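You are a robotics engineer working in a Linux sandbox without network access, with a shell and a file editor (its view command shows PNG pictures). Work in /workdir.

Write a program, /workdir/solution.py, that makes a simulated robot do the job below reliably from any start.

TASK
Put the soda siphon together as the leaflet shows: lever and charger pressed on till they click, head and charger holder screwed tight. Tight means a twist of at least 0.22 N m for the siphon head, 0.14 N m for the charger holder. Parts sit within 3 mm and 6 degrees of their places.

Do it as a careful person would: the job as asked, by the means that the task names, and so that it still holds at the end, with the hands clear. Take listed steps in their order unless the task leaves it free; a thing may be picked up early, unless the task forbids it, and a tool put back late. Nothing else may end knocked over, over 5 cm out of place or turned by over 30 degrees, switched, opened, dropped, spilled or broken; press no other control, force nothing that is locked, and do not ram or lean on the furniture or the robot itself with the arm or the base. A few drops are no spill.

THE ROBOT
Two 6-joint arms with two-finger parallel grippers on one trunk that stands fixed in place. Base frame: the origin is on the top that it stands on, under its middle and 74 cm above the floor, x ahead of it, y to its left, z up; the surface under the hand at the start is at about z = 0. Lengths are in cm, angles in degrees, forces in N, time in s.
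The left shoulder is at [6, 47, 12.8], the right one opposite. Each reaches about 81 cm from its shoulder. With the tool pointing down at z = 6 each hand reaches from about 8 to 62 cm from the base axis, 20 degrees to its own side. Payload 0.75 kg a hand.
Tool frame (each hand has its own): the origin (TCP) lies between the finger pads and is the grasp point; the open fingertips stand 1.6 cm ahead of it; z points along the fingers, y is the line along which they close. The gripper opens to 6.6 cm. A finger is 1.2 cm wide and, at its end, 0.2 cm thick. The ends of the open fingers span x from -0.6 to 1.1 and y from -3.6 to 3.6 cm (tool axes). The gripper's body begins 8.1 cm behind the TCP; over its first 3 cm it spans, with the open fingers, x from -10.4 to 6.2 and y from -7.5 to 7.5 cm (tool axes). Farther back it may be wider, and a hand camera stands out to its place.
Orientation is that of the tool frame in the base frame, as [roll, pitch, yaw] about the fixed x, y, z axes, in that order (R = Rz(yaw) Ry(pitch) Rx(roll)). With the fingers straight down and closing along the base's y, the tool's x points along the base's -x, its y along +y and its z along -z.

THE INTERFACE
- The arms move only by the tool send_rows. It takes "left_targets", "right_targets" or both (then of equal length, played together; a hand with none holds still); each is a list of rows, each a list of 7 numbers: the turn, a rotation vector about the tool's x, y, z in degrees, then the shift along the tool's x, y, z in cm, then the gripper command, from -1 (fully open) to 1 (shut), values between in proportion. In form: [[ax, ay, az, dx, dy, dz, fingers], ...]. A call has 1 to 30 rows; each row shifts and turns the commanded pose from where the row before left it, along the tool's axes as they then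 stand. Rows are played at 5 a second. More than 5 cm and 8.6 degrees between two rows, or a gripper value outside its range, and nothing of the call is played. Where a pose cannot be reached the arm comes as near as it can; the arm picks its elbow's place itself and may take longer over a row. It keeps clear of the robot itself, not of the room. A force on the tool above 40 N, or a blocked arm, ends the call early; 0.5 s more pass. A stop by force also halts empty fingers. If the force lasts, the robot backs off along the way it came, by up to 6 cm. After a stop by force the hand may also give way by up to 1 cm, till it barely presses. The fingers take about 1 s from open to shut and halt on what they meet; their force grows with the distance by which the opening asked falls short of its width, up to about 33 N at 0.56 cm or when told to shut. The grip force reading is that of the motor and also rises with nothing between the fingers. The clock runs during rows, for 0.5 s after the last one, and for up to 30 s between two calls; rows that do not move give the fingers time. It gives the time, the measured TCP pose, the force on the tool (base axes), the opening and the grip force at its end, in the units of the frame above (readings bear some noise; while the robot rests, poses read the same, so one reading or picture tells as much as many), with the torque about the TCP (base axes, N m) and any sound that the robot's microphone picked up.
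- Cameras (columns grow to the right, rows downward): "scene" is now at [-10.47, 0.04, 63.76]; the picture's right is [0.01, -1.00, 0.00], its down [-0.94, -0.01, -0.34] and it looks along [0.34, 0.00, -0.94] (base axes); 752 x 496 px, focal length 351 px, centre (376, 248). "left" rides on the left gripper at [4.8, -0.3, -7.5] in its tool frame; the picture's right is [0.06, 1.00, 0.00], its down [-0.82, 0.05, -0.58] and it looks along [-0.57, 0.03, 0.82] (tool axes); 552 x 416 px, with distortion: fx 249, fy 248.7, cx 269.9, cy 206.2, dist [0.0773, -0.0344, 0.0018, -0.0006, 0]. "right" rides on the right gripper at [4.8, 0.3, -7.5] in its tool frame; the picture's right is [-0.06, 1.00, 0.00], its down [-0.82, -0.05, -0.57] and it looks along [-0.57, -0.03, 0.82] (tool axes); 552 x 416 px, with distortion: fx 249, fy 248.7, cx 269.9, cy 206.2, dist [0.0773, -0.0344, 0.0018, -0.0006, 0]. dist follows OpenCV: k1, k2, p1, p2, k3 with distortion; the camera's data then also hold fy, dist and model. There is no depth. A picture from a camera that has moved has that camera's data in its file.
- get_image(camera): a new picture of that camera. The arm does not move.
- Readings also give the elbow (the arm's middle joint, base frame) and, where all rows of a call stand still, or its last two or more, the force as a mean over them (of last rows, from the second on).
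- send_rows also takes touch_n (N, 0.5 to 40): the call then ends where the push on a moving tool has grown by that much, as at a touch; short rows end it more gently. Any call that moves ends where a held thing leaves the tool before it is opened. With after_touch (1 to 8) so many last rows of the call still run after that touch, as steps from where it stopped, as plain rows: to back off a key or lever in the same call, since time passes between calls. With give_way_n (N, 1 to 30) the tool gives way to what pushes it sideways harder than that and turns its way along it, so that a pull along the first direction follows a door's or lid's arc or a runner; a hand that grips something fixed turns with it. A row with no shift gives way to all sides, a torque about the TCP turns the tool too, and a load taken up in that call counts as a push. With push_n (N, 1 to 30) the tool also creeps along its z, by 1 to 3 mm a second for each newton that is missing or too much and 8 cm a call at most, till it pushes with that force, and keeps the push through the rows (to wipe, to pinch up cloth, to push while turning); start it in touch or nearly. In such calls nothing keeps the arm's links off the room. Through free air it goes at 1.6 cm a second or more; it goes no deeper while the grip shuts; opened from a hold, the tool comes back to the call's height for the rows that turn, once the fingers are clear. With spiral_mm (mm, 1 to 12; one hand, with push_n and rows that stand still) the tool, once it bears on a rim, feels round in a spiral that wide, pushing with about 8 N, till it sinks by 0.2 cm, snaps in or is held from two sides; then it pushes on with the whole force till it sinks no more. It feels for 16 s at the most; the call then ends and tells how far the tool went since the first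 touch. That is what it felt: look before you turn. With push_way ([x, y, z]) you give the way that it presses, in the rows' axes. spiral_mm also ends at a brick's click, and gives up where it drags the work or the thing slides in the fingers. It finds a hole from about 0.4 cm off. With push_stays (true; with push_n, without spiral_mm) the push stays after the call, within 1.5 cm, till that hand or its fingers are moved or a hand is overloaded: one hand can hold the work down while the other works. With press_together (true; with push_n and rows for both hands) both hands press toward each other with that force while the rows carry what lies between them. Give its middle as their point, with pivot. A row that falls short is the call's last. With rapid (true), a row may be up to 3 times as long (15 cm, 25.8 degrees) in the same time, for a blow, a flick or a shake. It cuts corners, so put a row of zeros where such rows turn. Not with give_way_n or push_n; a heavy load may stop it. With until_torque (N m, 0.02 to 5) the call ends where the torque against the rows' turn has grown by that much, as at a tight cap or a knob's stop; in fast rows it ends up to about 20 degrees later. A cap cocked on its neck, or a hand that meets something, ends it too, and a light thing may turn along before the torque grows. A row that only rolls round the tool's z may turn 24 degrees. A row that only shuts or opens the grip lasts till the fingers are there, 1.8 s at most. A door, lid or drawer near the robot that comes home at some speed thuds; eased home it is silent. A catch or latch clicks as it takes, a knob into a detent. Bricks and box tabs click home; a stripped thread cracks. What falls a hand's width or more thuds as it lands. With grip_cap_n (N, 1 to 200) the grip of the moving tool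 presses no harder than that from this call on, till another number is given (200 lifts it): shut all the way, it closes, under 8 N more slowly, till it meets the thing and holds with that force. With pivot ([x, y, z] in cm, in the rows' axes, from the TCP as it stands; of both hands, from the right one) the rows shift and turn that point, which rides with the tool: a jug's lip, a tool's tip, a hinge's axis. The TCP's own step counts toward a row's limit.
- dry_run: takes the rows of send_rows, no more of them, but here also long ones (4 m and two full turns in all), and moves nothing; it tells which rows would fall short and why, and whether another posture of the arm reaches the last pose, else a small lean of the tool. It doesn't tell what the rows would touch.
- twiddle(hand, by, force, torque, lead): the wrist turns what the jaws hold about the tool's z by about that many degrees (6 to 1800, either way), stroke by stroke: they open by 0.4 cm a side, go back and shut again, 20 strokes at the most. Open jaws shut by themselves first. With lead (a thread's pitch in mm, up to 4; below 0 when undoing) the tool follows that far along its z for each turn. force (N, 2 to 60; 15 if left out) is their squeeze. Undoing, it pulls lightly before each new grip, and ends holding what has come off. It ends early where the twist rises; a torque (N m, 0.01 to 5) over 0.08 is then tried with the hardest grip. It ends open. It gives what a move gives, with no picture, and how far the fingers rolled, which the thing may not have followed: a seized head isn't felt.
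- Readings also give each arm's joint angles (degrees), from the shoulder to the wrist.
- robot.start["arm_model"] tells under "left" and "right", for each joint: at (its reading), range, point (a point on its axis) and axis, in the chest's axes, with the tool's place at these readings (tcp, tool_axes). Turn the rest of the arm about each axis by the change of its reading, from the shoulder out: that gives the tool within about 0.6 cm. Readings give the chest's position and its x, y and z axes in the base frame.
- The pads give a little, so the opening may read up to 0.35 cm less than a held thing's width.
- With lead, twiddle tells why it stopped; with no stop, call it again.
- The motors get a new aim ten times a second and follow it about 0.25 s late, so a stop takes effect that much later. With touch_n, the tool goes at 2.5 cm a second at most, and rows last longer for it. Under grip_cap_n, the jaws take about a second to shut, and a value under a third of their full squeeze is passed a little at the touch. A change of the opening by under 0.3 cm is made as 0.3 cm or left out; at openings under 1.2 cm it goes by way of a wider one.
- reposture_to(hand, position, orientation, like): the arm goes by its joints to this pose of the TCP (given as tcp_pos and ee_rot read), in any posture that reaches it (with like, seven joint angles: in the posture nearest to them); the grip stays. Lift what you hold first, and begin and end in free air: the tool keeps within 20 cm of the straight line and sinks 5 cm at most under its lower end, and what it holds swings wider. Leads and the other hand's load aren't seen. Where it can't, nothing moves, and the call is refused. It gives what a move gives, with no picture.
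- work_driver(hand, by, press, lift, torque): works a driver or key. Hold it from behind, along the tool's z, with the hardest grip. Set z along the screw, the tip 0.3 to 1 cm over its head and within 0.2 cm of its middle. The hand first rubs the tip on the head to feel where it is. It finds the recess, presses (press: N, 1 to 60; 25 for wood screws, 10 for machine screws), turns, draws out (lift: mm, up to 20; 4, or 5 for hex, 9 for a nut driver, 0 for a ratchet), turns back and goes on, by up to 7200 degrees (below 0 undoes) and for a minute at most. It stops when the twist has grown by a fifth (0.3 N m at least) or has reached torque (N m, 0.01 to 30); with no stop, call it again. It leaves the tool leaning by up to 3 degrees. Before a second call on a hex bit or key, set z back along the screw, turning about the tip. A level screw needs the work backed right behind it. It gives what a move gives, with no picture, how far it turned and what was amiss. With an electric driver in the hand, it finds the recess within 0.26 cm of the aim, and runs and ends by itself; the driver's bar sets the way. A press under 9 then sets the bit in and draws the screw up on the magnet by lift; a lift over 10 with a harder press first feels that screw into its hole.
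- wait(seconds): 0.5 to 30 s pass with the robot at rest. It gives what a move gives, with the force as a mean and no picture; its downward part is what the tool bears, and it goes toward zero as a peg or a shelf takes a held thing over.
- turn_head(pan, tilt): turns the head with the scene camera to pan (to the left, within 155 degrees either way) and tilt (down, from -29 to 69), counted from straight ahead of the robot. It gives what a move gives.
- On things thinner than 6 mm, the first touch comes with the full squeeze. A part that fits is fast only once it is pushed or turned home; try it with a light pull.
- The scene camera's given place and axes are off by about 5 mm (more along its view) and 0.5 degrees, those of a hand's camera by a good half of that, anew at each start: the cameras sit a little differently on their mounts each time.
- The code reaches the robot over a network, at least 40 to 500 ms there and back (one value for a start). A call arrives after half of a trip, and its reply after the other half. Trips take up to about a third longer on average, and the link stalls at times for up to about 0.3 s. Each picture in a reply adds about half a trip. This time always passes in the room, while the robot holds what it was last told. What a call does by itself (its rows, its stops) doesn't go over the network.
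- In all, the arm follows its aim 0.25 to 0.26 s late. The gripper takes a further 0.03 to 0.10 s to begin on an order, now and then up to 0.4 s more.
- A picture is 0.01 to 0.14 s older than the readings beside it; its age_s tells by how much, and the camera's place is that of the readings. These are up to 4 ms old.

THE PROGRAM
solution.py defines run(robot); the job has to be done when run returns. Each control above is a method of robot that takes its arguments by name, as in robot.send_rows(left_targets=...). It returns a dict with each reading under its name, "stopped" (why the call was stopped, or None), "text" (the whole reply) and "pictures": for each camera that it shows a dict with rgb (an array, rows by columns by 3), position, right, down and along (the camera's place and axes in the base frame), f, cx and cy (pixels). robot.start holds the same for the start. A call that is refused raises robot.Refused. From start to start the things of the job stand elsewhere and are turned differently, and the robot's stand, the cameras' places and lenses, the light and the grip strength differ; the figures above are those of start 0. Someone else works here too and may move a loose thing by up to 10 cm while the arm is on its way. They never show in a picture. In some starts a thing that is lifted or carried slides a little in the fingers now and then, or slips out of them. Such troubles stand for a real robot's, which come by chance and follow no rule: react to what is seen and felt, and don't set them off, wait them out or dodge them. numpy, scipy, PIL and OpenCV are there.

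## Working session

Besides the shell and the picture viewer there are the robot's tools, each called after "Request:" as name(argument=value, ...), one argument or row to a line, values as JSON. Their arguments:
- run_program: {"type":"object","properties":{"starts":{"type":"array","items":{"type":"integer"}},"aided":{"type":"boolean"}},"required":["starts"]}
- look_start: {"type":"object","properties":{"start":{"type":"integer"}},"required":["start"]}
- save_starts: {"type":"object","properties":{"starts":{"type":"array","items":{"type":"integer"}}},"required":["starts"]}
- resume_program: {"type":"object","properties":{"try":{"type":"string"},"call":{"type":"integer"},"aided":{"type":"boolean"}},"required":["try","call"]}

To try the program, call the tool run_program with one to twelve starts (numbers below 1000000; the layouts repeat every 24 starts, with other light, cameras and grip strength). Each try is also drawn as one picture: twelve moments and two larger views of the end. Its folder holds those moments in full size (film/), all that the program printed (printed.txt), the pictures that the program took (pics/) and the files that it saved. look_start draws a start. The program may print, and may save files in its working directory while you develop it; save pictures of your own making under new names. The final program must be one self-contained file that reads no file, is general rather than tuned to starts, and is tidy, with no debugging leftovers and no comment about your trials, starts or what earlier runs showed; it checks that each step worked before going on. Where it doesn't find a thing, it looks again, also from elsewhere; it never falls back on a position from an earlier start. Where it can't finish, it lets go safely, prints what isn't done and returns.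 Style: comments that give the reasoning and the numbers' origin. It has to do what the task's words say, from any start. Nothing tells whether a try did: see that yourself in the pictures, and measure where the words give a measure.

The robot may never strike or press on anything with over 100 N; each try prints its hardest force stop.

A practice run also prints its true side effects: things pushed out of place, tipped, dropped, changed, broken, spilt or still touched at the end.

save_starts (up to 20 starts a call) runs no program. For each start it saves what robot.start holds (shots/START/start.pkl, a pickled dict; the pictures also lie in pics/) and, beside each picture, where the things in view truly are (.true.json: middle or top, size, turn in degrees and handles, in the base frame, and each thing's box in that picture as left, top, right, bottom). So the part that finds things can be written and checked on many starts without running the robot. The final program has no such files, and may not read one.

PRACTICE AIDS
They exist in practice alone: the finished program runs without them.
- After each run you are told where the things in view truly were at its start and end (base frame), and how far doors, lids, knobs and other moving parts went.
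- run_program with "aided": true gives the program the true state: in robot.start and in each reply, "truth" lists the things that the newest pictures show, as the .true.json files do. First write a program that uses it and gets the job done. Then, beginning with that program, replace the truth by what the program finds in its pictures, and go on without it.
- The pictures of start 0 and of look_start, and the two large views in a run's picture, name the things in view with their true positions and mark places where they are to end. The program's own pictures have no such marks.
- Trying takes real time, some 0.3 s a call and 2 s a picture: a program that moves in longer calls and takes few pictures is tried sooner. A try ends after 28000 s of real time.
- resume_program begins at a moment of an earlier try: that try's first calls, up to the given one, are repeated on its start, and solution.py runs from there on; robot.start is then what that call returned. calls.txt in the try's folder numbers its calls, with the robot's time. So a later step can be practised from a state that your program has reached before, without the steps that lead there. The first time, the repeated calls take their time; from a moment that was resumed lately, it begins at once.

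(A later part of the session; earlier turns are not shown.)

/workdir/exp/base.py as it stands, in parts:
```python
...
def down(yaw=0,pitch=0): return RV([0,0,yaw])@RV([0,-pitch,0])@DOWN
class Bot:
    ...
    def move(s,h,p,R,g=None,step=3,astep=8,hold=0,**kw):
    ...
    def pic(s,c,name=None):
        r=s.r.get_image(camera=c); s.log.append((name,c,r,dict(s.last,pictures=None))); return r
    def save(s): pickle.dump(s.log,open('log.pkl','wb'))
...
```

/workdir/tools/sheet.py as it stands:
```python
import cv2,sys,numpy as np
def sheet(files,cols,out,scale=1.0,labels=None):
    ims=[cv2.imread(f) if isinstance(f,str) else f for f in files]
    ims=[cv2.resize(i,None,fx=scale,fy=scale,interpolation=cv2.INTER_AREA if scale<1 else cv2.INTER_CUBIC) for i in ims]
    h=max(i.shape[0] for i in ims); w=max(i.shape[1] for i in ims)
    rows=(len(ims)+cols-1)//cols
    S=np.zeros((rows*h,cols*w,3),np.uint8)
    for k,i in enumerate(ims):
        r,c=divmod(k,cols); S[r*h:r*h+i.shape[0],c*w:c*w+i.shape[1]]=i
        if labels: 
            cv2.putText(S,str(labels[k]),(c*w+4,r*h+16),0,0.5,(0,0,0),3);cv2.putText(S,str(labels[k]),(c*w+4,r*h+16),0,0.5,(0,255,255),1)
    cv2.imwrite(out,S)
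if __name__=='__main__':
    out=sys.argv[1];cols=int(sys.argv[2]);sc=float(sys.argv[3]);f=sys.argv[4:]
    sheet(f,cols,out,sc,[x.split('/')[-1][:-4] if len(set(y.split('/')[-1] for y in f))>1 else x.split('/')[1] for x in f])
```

Request:
run_program(
  starts=[0],
  aided=true,
)

```text
start 0: the program ran to its end; ended at 32 s after 29 calls; force stops 0; side effects: none; picture: runs/004_start0/film.png
truly, at the start (base frame, cm): soda siphon bottle middle [13.5, -25.1, 7.7], turned -128.0 degrees; neck tube middle [-3.1, 17.4, 2.4], turned 15.0 degrees; dip tube middle [13.0, 26.0, 8.2], turned -90.0 degrees; gasket middle [11.2, 7.7, 0.4], turned 19.0 degrees; siphon head middle [10.7, -7.2, 2.8], turned 72.0 degrees; siphon lever middle [-9.0, -7.1, 0.9], turned 155.0 degrees; soda charger middle [21.5, 22.4, 0.9], turned -135.0 degrees; charger holder middle [20.2, 6.7, 1.4], turned -153.0 degrees; leaflet middle [38.7, -4.9, 13.3], turned -88.0 degrees; drying block middle [13.0, 26.0, 1.5], turned -90.0 degrees; leaflet middle [60.1, 1.0, 13.3], turned 90.0 degrees
truly, at the end (base frame, cm): soda siphon bottle middle [13.5, -25.1, 7.7], turned -128.0 degrees; neck tube middle [-3.1, 17.4, 2.4], turned 15.0 degrees; dip tube middle [13.0, 26.0, 8.2], turned -90.0 degrees; gasket middle [11.2, 7.7, 0.4], turned 19.0 degrees; siphon head middle [10.7, -7.2, 2.8], turned 72.0 degrees; siphon lever middle [-9.0, -7.1, 0.9], turned 155.0 degrees; soda charger middle [21.5, 22.4, 0.9], turned -135.0 degrees; charger holder middle [20.2, 6.7, 1.4], turned -153.0 degrees; drying block middle [13.0, 26.0, 1.5], turned -90.0 degrees; leaflet middle [39.3, -5.3, 13.3], turned -89.0 degrees
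 allow a turn about the tool's z of: [240.0, -110.0]
chest position: [-0.02, 0.01, 12.8]
chest axes: [[1.0, 0.0, 0.0], [0.0, 1.0, 0.0], [0.0, 0.0, 1.0]]
head pan, tilt: [0.4, 70.1]
taken dict_keys(['stopped', 'text', 'taken', 'truth', 'pictures'])
move right [ 20 -30  30] err [0.21 0.37 0.12] [ 0.2 -0.2  0.1] F [7.1, 7.6, 7.7] T [0.33, -0.19, 0.02] w 6.6 stop None t 3.6 real 1.1 []
move left [39.75 10.   20.93] err [-0.55  0.15  0.5 ] [-0.38  0.2   0.07] F [-12.3, 14.0, -3.3] T [0.25, 0.24, 0.15] w 6.6 stop None t 5.7 real 1.1 []
move left [39.75  0.   20.93] err [0.07 0.33 0.36] [-0.28 -0.1   0.2 ] F [-8.0, 15.1, -4.4] T [-0.32, -0.11, -0.1] w 6.6 stop None t 7.4 real 1.1 []
move left [33.96 10.   12.98] err [ 0.01 -0.05 -1.08] [ 1.05  0.7  -0.15] F [9.1, -16.2, 0.6] T [0.16, 0.2, 0.08] w 6.6 stop None t 9.5 real 1.1 []
move left [33.96  0.   12.98] err [-0.1   0.54  0.19] [-0.09 -0.3  -0.13] F [-8.5, 20.4, -4.2] T [-0.15, -0.16, -0.12] w 6.6 stop None t 11.1 real 0.8 []
move left [29.72 10.    7.15] err [-0.01  0.13 -0.86] [ 1.14  0.4  -0.11] F [6.1, -15.9, -1.3] T [0.2, 0.16, 0.12] w 6.6 stop None t 12.9 real 0.9 []
move left [29.72  0.    7.15] err [-0.07  0.53  0.31] [-0.19 -0.5  -0.17] F [-6.2, 17.4, -1.5] T [-0.15, -0.12, -0.13] w 6.6 stop None t 14.5 real 0.9 []
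move left [15 30 30] err [ 0.06  0.09 -0.58] [ 0.7 -0.1  0. ] F [0.0, -2.6, -8.3] T [-0.2, -0.22, 0.04] w 6.6 stop None t 18.1 real 1.9 []
move right [ 39.75 -10.    20.93] err [-0.3  -0.5   0.23] [-0.   0.4  0.2] F [-11.1, -13.9, -6.0] T [-0.3, 0.31, -0.09] w 6.6 stop None t 20.7 real 1.6 []
move right [ 39.75 -20.    20.93] err [ 0.06  0.33 -0.66] [-0.57  0.9   0.01] F [11.5, 11.7, 4.4] T [-0.29, 0.2, -0.12] w 6.6 stop None t 22.3 real 1.0 []
move right [ 33.96 -10.    12.98] err [-0.09 -0.36  0.43] [-0.09  0.2   0.07] F [-8.2, -13.6, -1.1] T [-0.32, 0.25, -0.1] w 6.6 stop None t 24.1 real 0.9 []
move right [ 33.96 -20.    12.98] err [ 0.08  0.27 -0.34] [-0.57  0.6   0.01] F [8.8, 13.4, 1.4] T [-0.31, 0.11, -0.09] w 6.6 stop None t 25.7 real 0.9 []
move right [ 29.72 -10.     7.15] err [ 0.06 -0.2   0.34] [-0.  0.  0.] F [-5.6, -13.4, 0.0] T [-0.19, 0.15, -0.14] w 6.6 stop None t 27.5 real 1.0 []
move right [ 29.72 -20.     7.15] err [-0.04  0.37 -0.51] [-0.57  0.5  -0.09] F [7.5, 12.5, -1.9] T [-0.29, 0.2, -0.21] w 6.6 stop None t 29.1 real 0.9 []
move right [ 15 -30  30] err [ 0.3   0.16 -0.58] [-0.7 -0.2 -0. ] F [2.4, 0.5, -7.8] T [0.23, -0.25, 0.01] w 6.6 stop None t 31.9 real 1.7 []
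```

```bash
cd /workdir; ls runs/004_start0 runs/004_start0/pics runs/004_start0/film; head -c 5000 runs/004_start0/printed.txt; cat runs/004_start0/calls.txt | head; python3 - <<'E'
import cv2,glob,sys
sys.path.insert(0,'tools')
from sheet import sheet
f=sorted(glob.glob('runs/004_start0/pics/*.png'))
f=[x for x in f if '000_' not in x][1:]
ims=[cv2.rotate(cv2.imread(x),cv2.ROTATE_180) for x in f]
sheet(ims,4,'view/a.png',0.9,[x[-14:] for x in f])
E
```

```text
runs/004_start0:
calls.txt
film
film.png
log.pkl
pics
printed.txt
solution.py

runs/004_start0/film:
00_0s.png
01_6s.png
02_6s.png
03_11s.png
04_11s.png
05_18s.png
06_18s.png
07_24s.png
08_24s.png
09_29s.png
10_29s.png
11_32s.png

runs/004_start0/pics:
000_left.json
000_left.png
000_right.json
000_right.png
000_scene.json
000_scene.png
002_left.json
002_left.png
006_left.json
006_left.png
008_left.json
008_left.png
010_left.json
010_left.png
013_left.json
013_left.png
015_left.json
015_left.png
017_left.json
017_left.png
021_right.json
021_right.png
023_right.json
023_right.png
026_right.json
026_right.png
028_right.json
028_right.png
030_right.json
030_right.png
032_right.json
032_right.png
['Refused', '__class__', '__delattr__', '__dict__', '__dir__', '__doc__', '__eq__', '__firstlineno__', '__format__', '__ge__', '__getattr__', '__getattribute__', '__getstate__', '__gt__', '__hash__', '__init__', '__init_subclass__', '__le__', '__lt__', '__module__', '__ne__', '__new__', '__reduce__', '__reduce_ex__', '__repr__', '__setattr__', '__sizeof__', '__static_attributes__', '__str__', '__subclasshook__', '__weakref__', '_answer', '_n', 'start']
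move left [22 12 27] err [ 0.33 -0.2  -0.82] [1.  0.4 0.2] F [7.5, -16.0, 8.0] T [0.31, 0.11, -0.04] w 6.6 stop None t 1.4 real 0.8 []
time: 1.4
left_tcp_pos: [22.33, 11.8, 26.18]
left_ee_rot: [179.0, -0.4, -179.8]
left_force: [7.5, -16.0, 8.0]
left_torque: [0.31, 0.11, -0.04]
left_gripper_width: 6.6
left_grasp_force: 0.0
left_joint angles: [65.1, 6.8, 0.0, 75.0, -0.1, 99.3, 65.2]
left_elbow: [10.0, 38.41, 41.89]
right_tcp_pos: [31.99, -15.19, 26.45]
right_ee_rot: [-179.5, -0.5, -179.9]
right_force: [-3.9, -3.9, -5.2]
right_torque: [0.2, -0.31, -0.03]
right_gripper_width: 6.6
right_grasp_force: 0.1
right_joint angles: [50.7, 11.5, 0.0, 68.1, 0.1, 101.2, 50.6]
right_elbow: [13.5, -37.89, 41.0]
left joints allow a turn about the tool's z of: [240.0, -110.0]
chest position: [-0.02, 0.01, 12.8]
chest axes: [[1.0, 0.0, 0.0], [0.0, 1.0, 0.0], [0.0, 0.0, 1.0]]
head pan, tilt: [0.4, 70.1]
taken dict_keys(['stopped', 'text', 'taken', 'truth', 'pictures'])
move right [ 20 -30  30] err [0.21 0.37 0.12] [ 0.2 -0.2  0.1] F [7.1, 7.6, 7.7] T [0.33, -0.19, 0.02] w 6.6 stop None t 3.6 real 1.1 []
move left [39.75 10.   20.93] err [-0.55  0.15  0.5 ] [-0.38  0.2   0.07] F [-12.3, 14.0, -3.3] T [0.25, 0.24, 0.15] w 6.6 stop None t 5.7 real 1.1 []
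move left [39.75  0.   20.93] err [0.07 0.33 0.36] [-0.28 -0.1   0.2 ] F [-8.0, 15.1, -4.4] T [-0.32, -0.11, -0.1] w 6.6 stop None t 7.4 real 1.1 []
move left [33.96 10.   12.98] err [ 0.01 -0.05 -1.08] [ 1.05  0.7  -0.15] F [9.1, -16.2, 0.6] T [0.16, 0.2, 0.08] w 6.6 stop None t 9.5 real 1.1 []
move left [33.96  0.   12.98] err [-0.1   0.54  0.19] [-0.09 -0.3  -0.13] F [-8.5, 20.4, -4.2] T [-0.15, -0.16, -0.12] w 6.6 stop None t 11.1 real 0.8 []
move left [29.72 10.    7.15] err [-0.01  0.13 -0.86] [ 1.14  0.4  -0.11] F [6.1, -15.9, -1.3] T [0.2, 0.16, 0.12] w 6.6 stop None t 12.9 real 0.9 []
move left [29.72  0.    7.15] err [-0.07  0.53  0.31] [-0.19 -0.5  -0.17] F [-6.2, 17.4, -1.5] T [-0.15, -0.12, -0.13] w 6.6 stop None t 14.5 real 0.9 []
move left [15 30 30] err [ 0.06  0.09 -0.58] [ 0.7 -0.1  0. ] F [0.0, -2.6, -8.3] T [-0.2, -0.22, 0.04] w 6.6 stop None t 18.1 real 1.9 []
move right [ 39.75 -10.    20.93] err [-0.3  -0.5   0.23] [-0.   0.4  0.2] F [-11.1, -13.9, -6.0] T [-0.3, 0.31, -0.09] w 6.6 stop None t 20.7 real 1.6 []
move right [ 39.75 -20.    20.93] err [ 0.06  0.33 -0.66] [-0.57  0.9   0.01] F [11.5, 11.7, 4.4] T [-0.29, 0.2, -0.12] w 6.6 stop None t 22.3 real 1.0 []
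move right [ 33.96 -10.    12.98] err [-0.09 -0.36  0.43] [-0.09  0.2   0.07] F [-8.2, -13.6, -1.1] T [-0.32, 0.25, -0.1] w 6.6 stop None t 24.1 real 0.9 []
move right [ 33.96 -20.    12.98] err [ 0.08  0.27 -0.34] [-0.57  0.6   0.01] F [8.8, 13.4, 1.4] T [-0.31, 0.11, -0.09] w 6.6 stop None t 25.7 real 0.9 []
move right [ 29.72 -10.     7.15] err [ 0.06 -0.2   0.34] [-0.  0.  0.] F [-5.6, -13.4, 0.0] T [-0.19, 0.15, -0.14] w 6.6 stop None t 27.5 real 1.0 []
move right [ 29.72 -20.     7.15] err [-0.04  0.37 -0.51] [-0.57  0.5  -0.09] F [7.5, 12.5, -1.9] T [-0.29, 0.2, -0.21] w 6.6 stop None t 29.1 real 0.9 []
move right [ 15 -30  30] err [ 0.3   0.16 -0.58] [-0.7 -0.2 -0. ] F [2.4, 0.5, -7.8] T [0.23, -0.25, 0.01] w 6.6 stop None t 31.9 real 1.7 []
1 1.4 s send_rows
2 1.6 s get_image
3 3.6 s send_rows
4 5.7 s send_rows
5 5.8 s get_image
6 7.4 s send_rows
7 7.5 s get_image
8 9.5 s send_rows
9 9.6 s get_image
10 11.1 s send_rows
```

View /workdir/view/a.png

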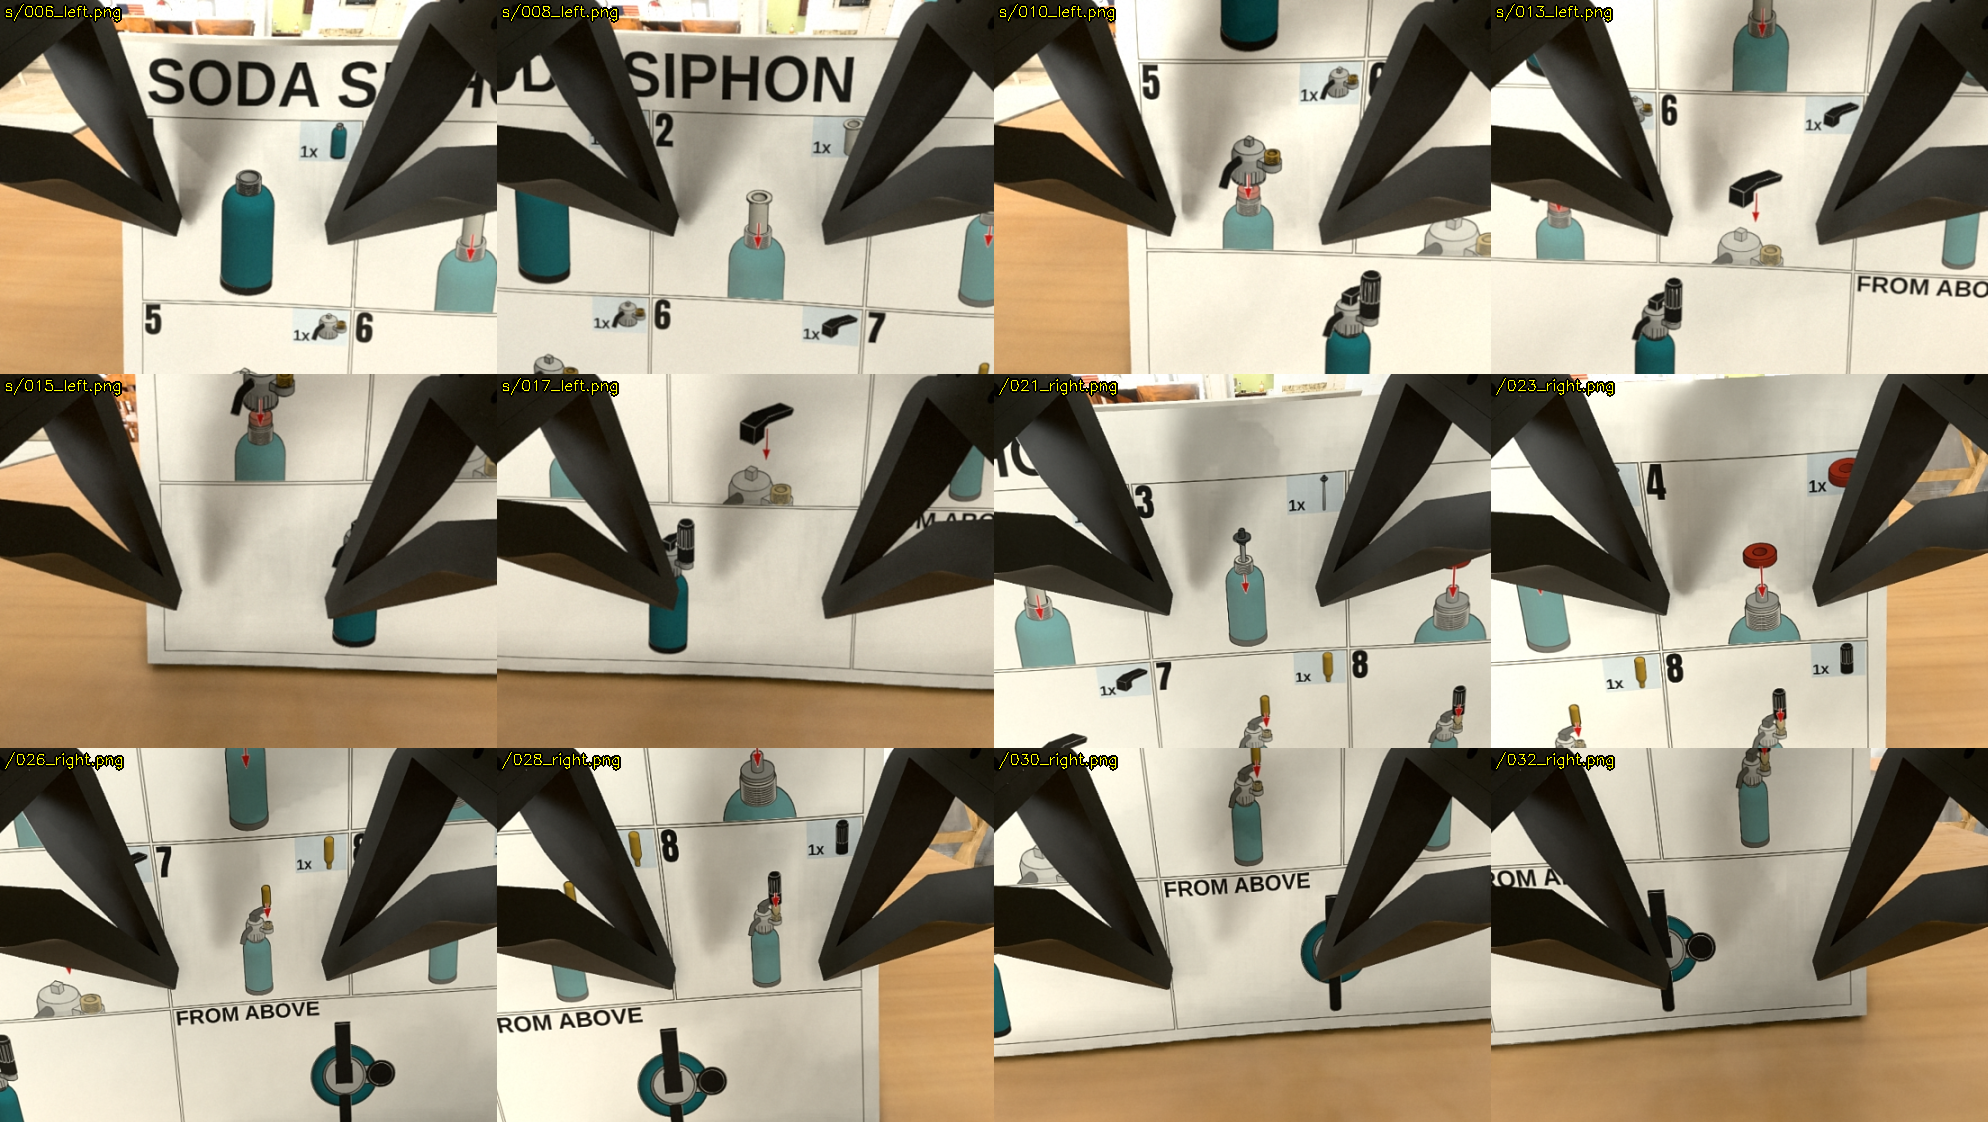

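View /workdir/runs/004_start0/film.png

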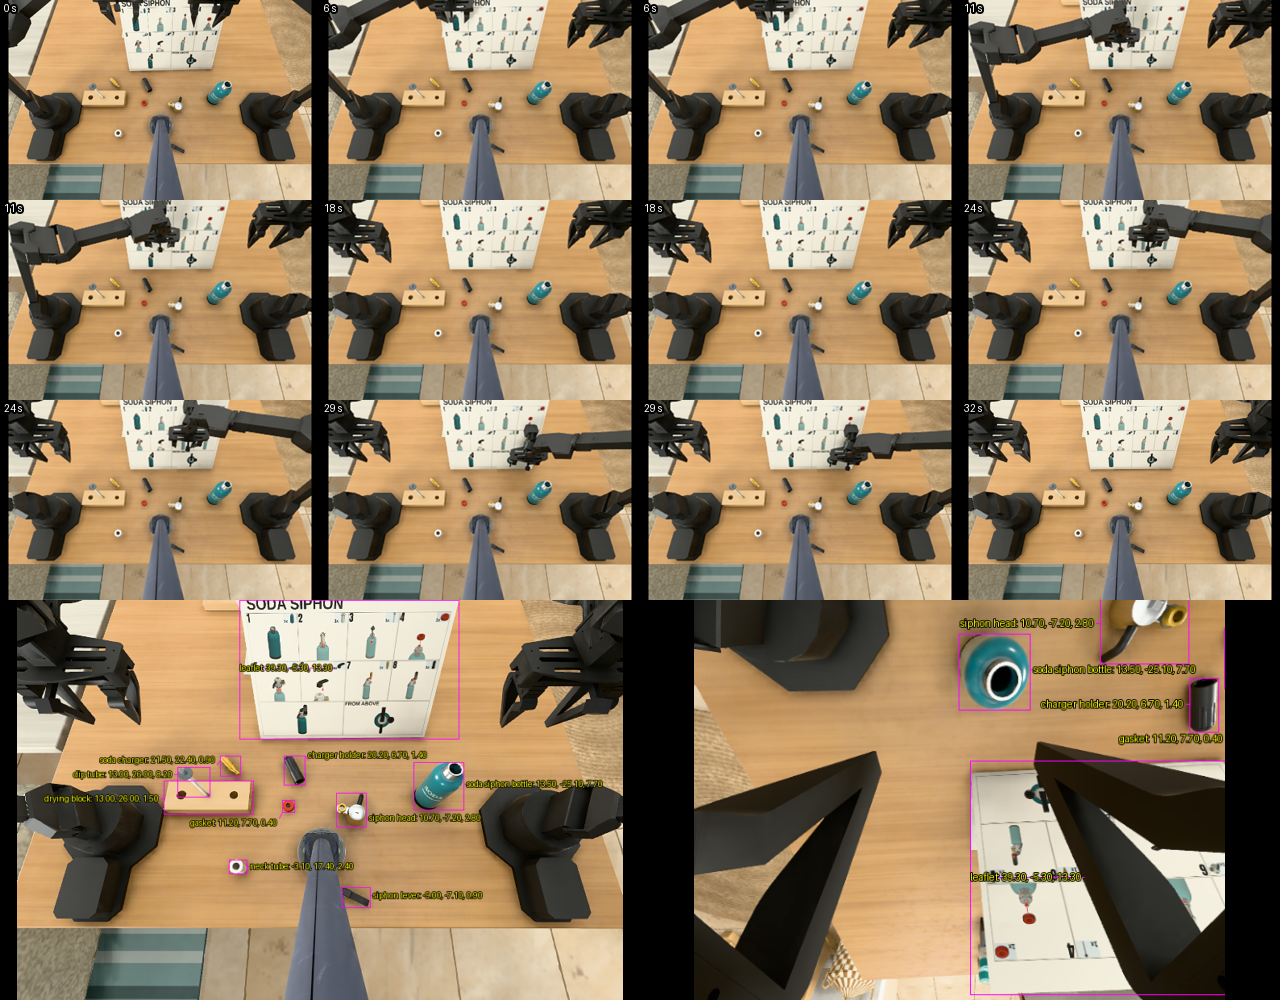

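```bash
cd /workdir; python3 - <<'E'
import cv2,glob,sys
sys.path.insert(0,'tools')
from sheet import sheet
def g(n,x,y,w=130,h=170):
    i=cv2.rotate(cv2.imread(f'runs/004_start0/pics/{n}.png'),cv2.ROTATE_180)
    x=int(x/0.9);y=int(y/0.9)
    return i[max(0,y-h//2):y+h//2,max(0,x-w//2):x+w//2]
ims=[g('006_left',247,225),g('008_left',260,235),g('021_right',250,210),g('023_right',268,220),g('010_left',255,185),g('013_left',262,210),g('026_right',258,190),g('028_right',270,185),g('010_left',360,310),g('028_right',185,320)]
sheet(ims,5,'view/a.png',3)
E
```

```text
(no output)
```

View /workdir/view/a.png

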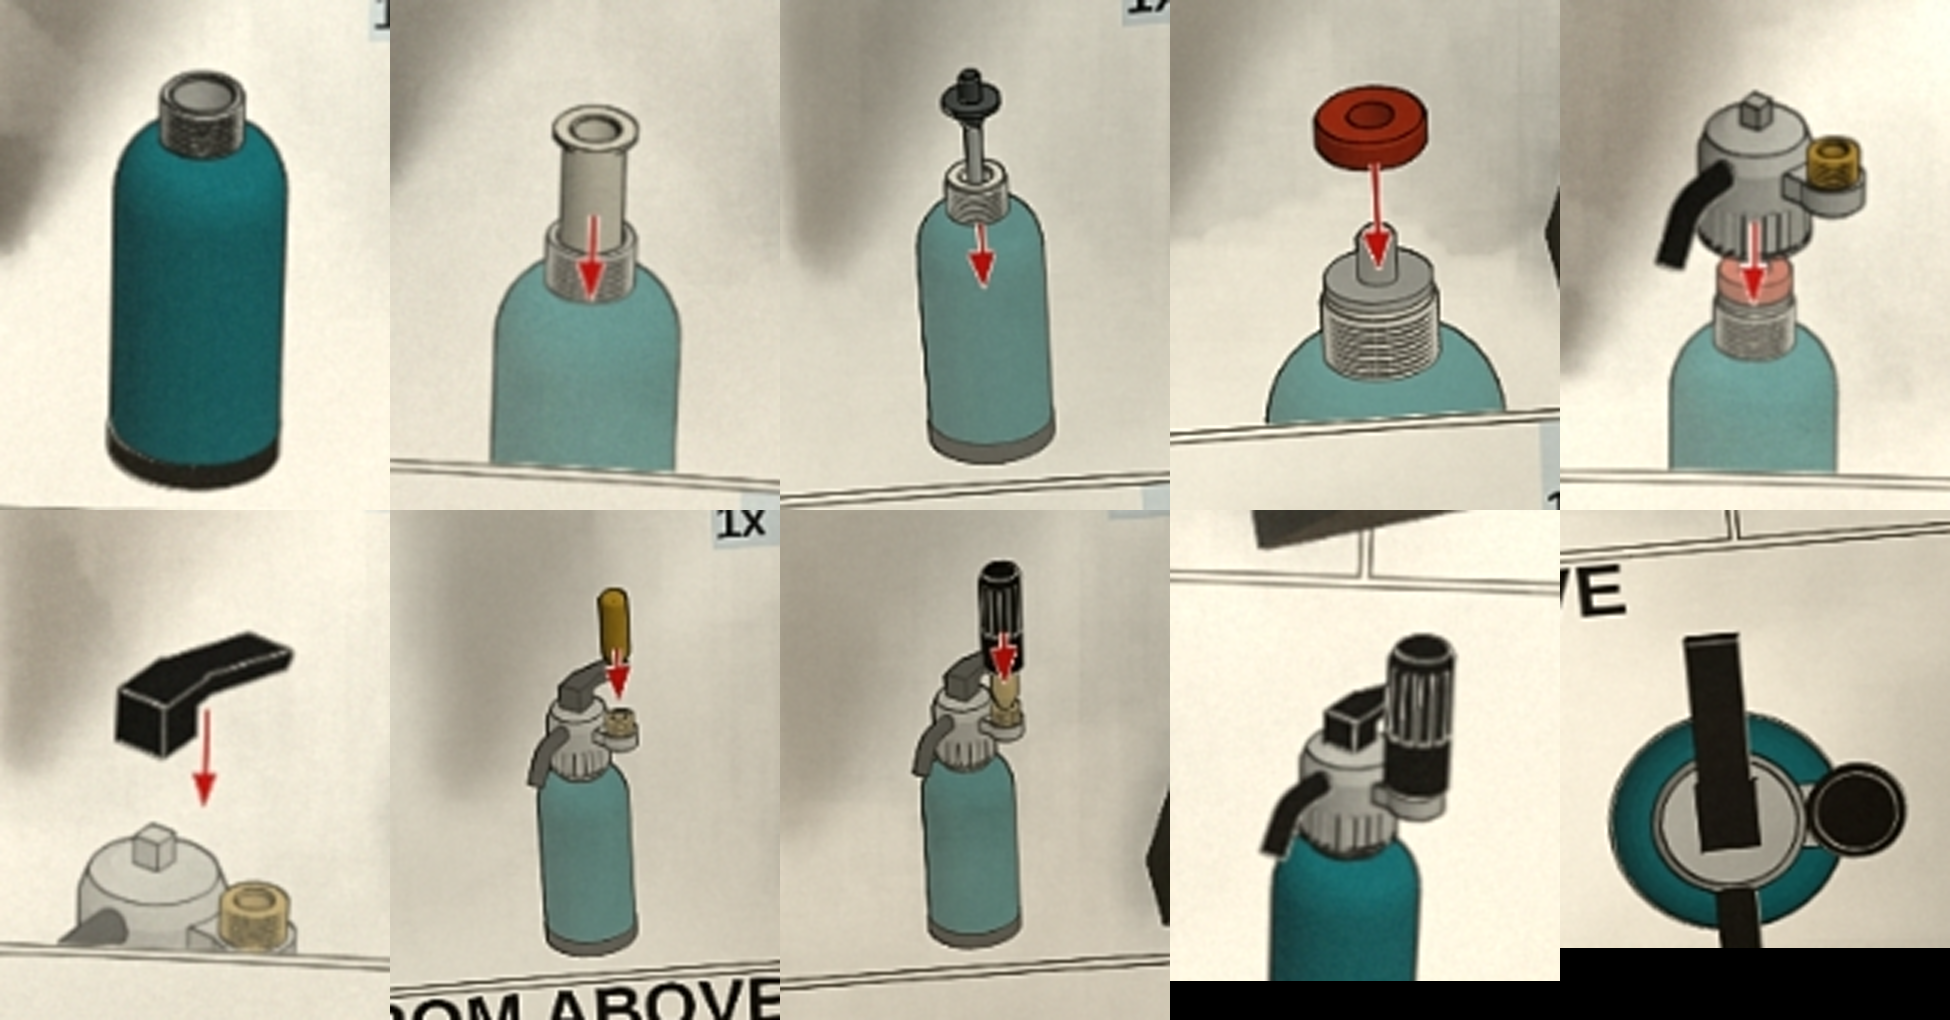

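```bash
cd /workdir; cat exp/base.py > solution.py; cat >> solution.py <<'E'
def run(robot):
    b=Bot(robot)
    T={o['name']:o for o in robot.start['truth']} if isinstance(robot.start['truth'],list) else None
    print(type(robot.start['truth']), str(robot.start['truth'])[:600])
    P={'bottle':[32.3,24.8,15.4],'neck':[0.7,23.1,3],'dip':[18.6,24.6,15],'gasket':[3.1,-7.2,.4],'head':[24.2,-15.8,3],'lever':[17.5,-28.5,.9],'charger':[12.5,7.4,.9],'holder':[19.3,-5.6,1.4]}
    def view(h,name,yaw,pitch,d=5,up=0):
        R=down(yaw,pitch); c=np.array(P[name],float)
        p=c-R[:,2]*d+[0,0,up]-R[:,0]*-1.0
        b.move(h,p,R); b.pic(h,name)
    # the grippers look at each other
    b.move('left',[15,30,30],down(-90)); b.move('right',[15,-30,30],down(90))
    b.move('right',[15,-12,22],down(0))
    b.move('left',[15,12,24],down(-90,45)); b.pic('left','grip')
    b.move('right',[15,-12,22],down(90)); b.pic('left','grip')
    b.move('right',[15,-12,22],down(-90)); b.pic('left','grip')
    b.pic('scene')
    b.move('left',[10,30,30],down(-90))
    h='right'
    b.move(h,[24,-16,18],down(0))
    for yaw,pitch in((0,0),(60,0),(120,0),(180,0),(90,30),(45,35)): view(h,'head',yaw,pitch,6.5)
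    b.move(h,[17,-28,14],down(45))
    for yaw,pitch in((33,0),(123,0),(123,30),(78,30)): view(h,'lever',yaw,pitch,4)
    b.move(h,[19,-10,16],down(90))
    for yaw,pitch in((66,0),(156,0),(-24,0),(66,30)): view(h,'holder',yaw,pitch,5)
    b.move(h,[10,-15,16],down(90))
    for yaw,pitch in((90,0),(90,30)): view(h,'gasket',yaw,pitch,4)
    b.move(h,[15,-30,30],down(90))
    h='left'
    b.move(h,[10,8,28],down(-90))
    for yaw,pitch in((-52,0),(-142,0)): view(h,'charger',yaw,pitch,4)
    b.move(h,[0,22,20],down(-120))
    for yaw,pitch in((-120,0),(-110,30)): view(h,'neck',yaw,pitch,6)
    b.move(h,[5,24,26],down(-90))
    for yaw,pitch in((-60,0),(-60,40)): view(h,'dip',yaw,pitch,6)
    b.move(h,[22,30,26],down(-60))
    for yaw,pitch in((-40,0),(-30,40)): view(h,'bottle',yaw,pitch,6)
    b.save()
E
```

```text
(no output)
```

Request:
run_program(
  starts=[3],
  aided=true,
)

```text
start 3: the program ran to its end; ended at 109 s after 68 calls; force stops 0; side effects: none; picture: runs/005_start3/film.png
truly, at the start (base frame, cm): soda siphon bottle middle [32.3, 24.8, 7.7], turned -67.0 degrees; neck tube middle [0.7, 23.1, 2.4], turned -118.0 degrees; dip tube middle [18.6, 24.6, 8.2], turned -108.0 degrees; gasket middle [3.1, -7.2, 0.4], turned -175.0 degrees; siphon head middle [24.2, -15.8, 2.8], turned -14.0 degrees; siphon lever middle [17.5, -28.5, 0.9], turned 33.0 degrees; soda charger middle [12.5, 7.4, 0.9], turned 38.0 degrees; charger holder middle [19.3, -5.6, 1.4], turned 156.0 degrees; drying block middle [18.6, 24.6, 1.5], turned -108.0 degrees
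truly, at the end (base frame, cm): soda siphon bottle middle [32.3, 24.8, 7.7], turned -67.0 degrees; neck tube middle [0.7, 23.1, 2.4], turned -118.0 degrees; dip tube middle [18.6, 24.6, 8.2], turned -108.0 degrees; gasket middle [3.1, -7.2, 0.4], turned -175.0 degrees; siphon head middle [24.2, -15.8, 2.8], turned -14.0 degrees; siphon lever middle [17.5, -28.5, 0.9], turned 33.0 degrees; soda charger middle [12.5, 7.4, 0.9], turned 38.0 degrees; charger holder middle [19.3, -5.6, 1.4], turned 156.0 degrees; drying block middle [18.6, 24.6, 1.5], turned -108.0 degrees; leaflet middle [42.6, -6.0, 13.3], turned -90.0 degrees
  5.23] err [-2.71 -0.29 -0.96] [-1.96 -0.13  7.86] F [2.4, 14.8, -4.5] T [-0.32, -0.04, 0.0] w 6.6 stop None t 71.7 real 1.5 []
move right [ 10 -15  16] err [-1.85 -1.28 -1.57] [-1.88 -0.43  7.6 ] F [-0.2, 0.4, -8.8] T [0.2, -0.05, -0.01] w 6.6 stop None t 73.9 real 0.9 []
move right [ 3.1 -8.2  4.4] err [-0.66 -3.8   2.87] [-0.36 -0.63  8.2 ] F [1.0, -4.3, 3.7] T [-0.34, 0.05, 0.01] w 6.6 stop None t 75.7 real 1.2 []
move right [  3.1  -10.07   3.36] err [-0.61 -3.74  2.08] [-1.75 -0.75  8.46] F [-2.8, 13.1, -3.3] T [-0.32, -0.06, 0.05] w 6.6 stop None t 77.7 real 0.9 []
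move right [ 15 -30  30] err [ 1.64 -1.68  2.68] [-0.09 -0.21  8.1 ] F [-4.7, -6.0, -12.5] T [0.28, -0.09, 0.02] w 6.6 stop None t 81.2 real 1.5 []
move left [10  8 28] err [ 0.17  0.24 -0.29] [ 0.6 -0.4  0.1] F [-0.4, 13.9, -10.6] T [-0.28, -0.02, -0.02] w 6.6 stop None t 83.6 real 1.4 []
move left [11.88  8.19  4.9 ] err [ 0.03 -0.22  0.36] [ 0.31 -0.4  -0.5 ] F [-0.8, -2.9, 5.5] T [0.25, 0.04, -0.02] w 6.6 stop None t 85.9 real 1.3 []
move left [13.29  8.02  4.9 ] err [ 0.08  0.28 -0.24] [ 0.65 -0.51  0.1 ] F [-2.3, 10.9, 0.4] T [-0.15, -0.07, -0.01] w 6.6 stop None t 89.5 real 1.8 []
move left [ 0 22 20] err [ 0.2   0.04 -1.14] [ 1.64 -0.95 -0.1 ] F [0.1, -1.8, -7.5] T [-0.26, 0.08, -0.01] w 6.6 stop None t 92.4 real 1.3 []
move left [ 1.2  23.97  9.  ] err [-0.25 -0.14  0.15] [-0.13 -0.62 -0.  ] F [-2.1, 0.2, 5.7] T [0.28, 0.01, 0.05] w 6.6 stop None t 94.0 real 0.7 []
move left [ 2.02 26.73  7.7 ] err [ 0.17 -0.08 -0.27] [ 0.94 -0.91 -0.61] F [-1.8, -10.2, 1.0] T [0.33, -0.08, -0.1] w 6.6 stop None t 96.0 real 0.9 []
move left [ 5 24 26] err [-0.27  0.37 -0.32] [ 0.1 -0.5 -0.6] F [-0.7, 7.7, -8.1] T [-0.18, 0.09, -0.04] w 6.6 stop None t 98.6 real 1.1 []
move left [18.1  25.47 21.  ] err [ 0.02 -0.11  0.48] [-0.06 -0.5  -0.6 ] F [-0.5, -0.4, 4.6] T [0.23, 0.22, -0.02] w 6.6 stop None t 100.3 real 0.9 []
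move left [16.29 28.6  18.95] err [ 0.14 -0.02 -0.02] [0.85 0.13 0.25] F [4.5, -3.7, 5.4] T [0.2, 0.18, -0.01] w 6.6 stop None t 102.7 real 1.2 []
move left [22 30 26] err [-0.2   0.16 -0.12] [-0.3  -0.29 -0.3 ] F [-6.0, 4.9, -8.1] T [-0.19, -0.08, 0.03] w 6.6 stop None t 105.0 real 0.9 []
move left [31.53 25.44 21.4 ] err [-0.71  0.2   0.05] [ 0.55  0.19 -0.7 ] F [-7.7, 6.2, -4.2] T [0.18, 0.17, -0.02] w 6.6 stop None t 106.6 real 0.7 []
move left [28.3  27.11 19.35] err [ 0.28 -0.14 -0.29] [0.97 0.6  0.35] F [7.8, -6.5, 4.7] T [0.18, 0.23, 0.1] w 6.6 stop None t 108.9 real 1.0 []
```

```bash
cd /workdir; cut -c1-170 runs/005_start3/printed.txt | head -32; python3 - <<'E'
import cv2,glob,sys,pickle
sys.path.insert(0,'tools')
from sheet import sheet
L=pickle.load(open('runs/005_start3/log.pkl','rb'))
ims=[r['pictures'][c]['rgb'][:,:,::-1].copy() for n,c,r,l in L]
sheet(ims[:4],2,'view/a.png',1.2,[f'{i} {x[0]}' for i,x in enumerate(L)])
sheet(ims[4:16],4,'view/b.png',0.9,[f'{i} {x[0]}' for i,x in enumerate(L)][4:])
sheet(ims[16:],4,'view/c.png',0.9,[f'{i} {x[0]}' for i,x in enumerate(L)][16:])
print(L[5][2]['truth'])
E
```

```text
<class 'list'> [{'name': 'soda siphon bottle', 'centre': [32.3, 24.8, 7.7], 'size': [6.3, 6.3, 15.4], 'yaw': -67.0, 'tilt': 0, 'foot_top_z': [0.0, 15.4]}, {'name': 'neck 
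move left [15 30 30] err [0.16 0.07 0.28] [-0.1 -0.7  0.5] F [2.0, 0.1, 6.3] T [0.26, 0.17, 0.03] w 6.6 stop None t 3.1 real 1.5 []
move right [ 15 -30  30] err [-0.02 -0.1   0.  ] [-0.4 -0.6 -0.6] F [-1.0, -3.1, -0.5] T [-0.28, 0.18, -0.03] w 6.6 stop None t 6.2 real 1.4 []
move right [ 15 -12  22] err [-0.05 -0.43 -0.4 ] [-1.2  -0.5  -0.01] F [-1.6, -13.3, -5.4] T [-0.32, 0.17, 0.04] w 6.6 stop None t 9.3 real 1.7 []
move left [15 12 24] err [0.16 0.34 0.1 ] [ 0.4  -0.71  0.  ] F [1.5, 0.5, 5.0] T [0.21, 0.04, -0.07] w 6.6 stop None t 11.6 real 1.1 []
move right [ 15 -12  22] err [ 0.01 -0.16 -0.39] [-0.8 -0.6 -0.4] F [-1.8, -6.6, -0.3] T [-0.34, 0.05, -0.03] w 6.6 stop None t 15.1 real 1.6 []
move right [ 15 -12  22] err [ 0.03 -0.03 -0.38] [-0.6 -0.6  0.3] F [-2.7, -6.1, -1.9] T [0.2, -0.12, 0.01] w 6.6 stop None t 20.9 real 2.6 []
move left [10 30 30] err [ 0.03 -0.34 -0.69] [0.8 0.  0.1] F [2.0, -1.7, -6.9] T [-0.25, 0.02, -0.05] w 6.6 stop None t 23.7 real 1.2 []
move right [ 24 -16  18] err [-0.02  0.05 -0.08] [-0.7 -0.4 -0.4] F [2.4, 6.7, 5.6] T [-0.25, 0.12, -0.04] w 6.6 stop None t 26.9 real 1.6 []
move right [ 23.2 -15.8   9.5] err [ 0.41 -0.06  0.34] [-0.1 -0.6 -0.2] F [2.2, 1.4, 5.4] T [-0.26, 0.09, 0.03] w 6.6 stop None t 28.3 real 0.9 []
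move right [ 23.7  -16.67   9.5 ] err [ 0.15  0.12 -0.28] [-0.82 -0.22 -0.4 ] F [1.2, 3.1, -0.7] T [0.27, -0.25, 0.0] w 6.6 stop None t 31.0 real 1.3 []
move right [ 24.7  -16.67   9.5 ] err [-0.12 -0.3  -0.25] [-0.71 -0.17 -0.5 ] F [-7.9, -9.9, -3.4] T [0.08, 0.02, 0.0] w 6.6 stop None t 33.8 real 1.2 []
move right [ 25.2 -15.8   9.5] err [-0.06 -0.37 -0.14] [-0.7 -0.1 -0.4] F [-6.0, -8.7, -1.3] T [-0.26, 0.05, 0.02] w 6.6 stop None t 36.5 real 1.3 []
move right [ 24.2  -19.92   8.13] err [ 0.03  0.01 -0.65] [-1.5   0.52  0.79] F [10.7, 10.4, -2.0] T [-0.17, 0.22, 0.25] w 6.6 stop None t 40.1 real 1.7 []
move right [ 20.98 -19.02   7.75] err [ 0.18 -0.03 -0.05] [-0.19 -0.04 -0.51] F [2.0, 5.4, 0.4] T [0.26, 0.05, 0.11] w 6.6 stop None t 42.4 real 1.2 []
move right [ 17 -28  14] err [-0.06 -0.3  -0.79] [-1.84  0.   -0.19] F [1.1, 1.2, -10.0] T [0.24, -0.21, 0.02] w 6.6 stop None t 44.8 real 1.0 []
move right [ 16.66 -29.04   4.9 ] err [0.1  0.17 0.31] [ 0.16 -0.61  0.1 ] F [-1.1, 0.9, 7.5] T [-0.21, 0.17, 0.0] w 6.6 stop None t 46.3 real 0.7 []
move right [ 18.04 -29.34   4.9 ] err [-0.26 -0.35 -0.11] [-0.45 -0.41 -0.5 ] F [-5.3, -6.4, 1.5] T [-0.23, 0.29, -0.05] w 6.6 stop None t 49.8 real 1.4 []
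move right [ 19.06 -30.9    3.86] err [ 0.35 -0.03  0.31] [-0.36 -1.81  0.36] F [0.8, 1.1, 4.4] T [-0.01, -0.3, -0.08] w 6.6 stop None t 51.8 real 0.8 []
move right [ 16.9  -31.3    3.86] err [ 0.75 -0.01 -0.03] [-0.27  0.21  8.5 ] F [13.0, 4.7, -2.2] T [-0.03, 0.25, 0.26] w 6.6 stop None t 54.2 real 1.0 []
move right [ 19 -10  16] err [-2.61 -0.38 -0.41] [-0.48 -0.33  7.9 ] F [-4.0, -13.7, -4.4] T [0.24, 0.01, -0.03] w 6.6 stop None t 57.1 real 1.3 []
move right [18.89 -6.51  6.4 ] err [-2.72 -0.17  0.29] [-0.2  -0.57  8.4 ] F [1.3, 3.6, 5.7] T [-0.29, 0.11, -0.01] w 6.6 stop None t 58.7 real 0.9 []
move right [20.21 -6.01  6.4 ] err [-3.12 -0.03 -0.11] [-0.86 -0.33  8.1 ] F [-3.8, -8.9, 1.0] T [-0.09, -0.04, 0.0] w 6.6 stop None t 62.4 real 1.6 []
move right [18.39 -5.19  6.4 ] err [-3.02 -0.31 -0.17] [-0.67 -0.4   8.4 ] F [-0.2, -0.2, 3.5] T [-0.41, 0.0, 0.05] w 6.6 stop None t 68.2 real 2.4 []
move right [17.93 -8.68  5.23] err [-2.71 -0.29 -0.96] [-1.96 -0.13  7.86] F [2.4, 14.8, -4.5] T [-0.32, -0.04, 0.0] w 6.6 stop None t 71.7 real 1.5 []
move right [ 10 -15  16] err [-1.85 -1.28 -1.57] [-1.88 -0.43  7.6 ] F [-0.2, 0.4, -8.8] T [0.2, -0.05, -0.01] w 6.6 stop None t 73.9 real 0.9 []
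move right [ 3.1 -8.2  4.4] err [-0.66 -3.8   2.87] [-0.36 -0.63  8.2 ] F [1.0, -4.3, 3.7] T [-0.34, 0.05, 0.01] w 6.6 stop None t 75.7 real 1.2 []
move right [  3.1  -10.07   3.36] err [-0.61 -3.74  2.08] [-1.75 -0.75  8.46] F [-2.8, 13.1, -3.3] T [-0.32, -0.06, 0.05] w 6.6 stop None t 77.7 real 0.9 []
move right [ 15 -30  30] err [ 1.64 -1.68  2.68] [-0.09 -0.21  8.1 ] F [-4.7, -6.0, -12.5] T [0.28, -0.09, 0.02] w 6.6 stop None t 81.2 real 1.5 []
move left [10  8 28] err [ 0.17  0.24 -0.29] [ 0.6 -0.4  0.1] F [-0.4, 13.9, -10.6] T [-0.28, -0.02, -0.02] w 6.6 stop None t 83.6 real 1.4 []
move left [11.88  8.19  4.9 ] err [ 0.03 -0.22  0.36] [ 0.31 -0.4  -0.5 ] F [-0.8, -2.9, 5.5] T [0.25, 0.04, -0.02] w 6.6 stop None t 85.9 real 1.3 []
move left [13.29  8.02  4.9 ] err [ 0.08  0.28 -0.24] [ 0.65 -0.51  0.1 ] F [-2.3, 10.9, 0.4] T [-0.15, -0.07, -0.01] w 6.6 stop None t 89.5 real 1.8 []
[{'name': 'soda siphon bottle', 'centre': [32.3, 24.8, 7.7], 'size': [6.3, 6.3, 15.4], 'yaw': -67.0, 'tilt': 0, 'foot_top_z': [0.0, 15.4]}, {'name': 'neck tube', 'centre': [0.7, 23.1, 2.4], 'size': [2.8, 2.6, 4.8], 'yaw': -118.0, 'tilt': 0, 'foot_top_z': [0.0, 4.8]}, {'name': 'gasket', 'centre': [3.1, -7.2, 0.4], 'size': [2.8, 2.6, 0.8], 'yaw': -175.0, 'tilt': 0, 'foot_top_z': [0.0, 0.8]}, {'name': 'siphon head', 'centre': [24.2, -15.8, 2.8], 'size': [6.6, 7.9, 5.5], 'yaw': -14.0, 'tilt': 0, 'foot_top_z': [0.0, 5.5]}, {'name': 'siphon lever', 'centre': [17.5, -28.5, 0.9], 'size': [1.6, 6.1, 1.7], 'yaw': 33.0, 'tilt': 0, 'foot_top_z': [0.0, 1.7]}, {'name': 'soda charger', 'centre': [12.5, 7.4, 0.9], 'size': [1.8, 1.8, 6.5], 'yaw': 38.0, 'tilt': 90, 'foot_top_z': [0.0, 1.8]}, {'name': 'charger holder', 'centre': [19.3, -5.6, 1.4], 'size': [2.7, 2.7, 7.0], 'yaw': 156.0, 'tilt': 90, 'foot_top_z':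 [0.0, 2.7]}, {'name': 'leaflet', 'centre': [42.6, -6.0, 13.3], 'size': [42.0, 19.3, 26.5], 'yaw': -90.0, 'tilt': 0, 'foot_top_z': [0.0, 26.5]}, {'name': 'drying block', 'centre': [18.6, 24.6, 1.5], 'size': [19.0, 7.0, 3.0], 'yaw': -108.0, 'tilt': 0, 'foot_top_z': [0.0, 3.0]}, {'name': 'leaflet', 'centre': [65.1, -4.0, 13.3], 'size': [42.0, 19.3, 26.5], 'yaw': 90.0, 'tilt': 0, 'foot_top_z': [0.0, 26.5]}]
```

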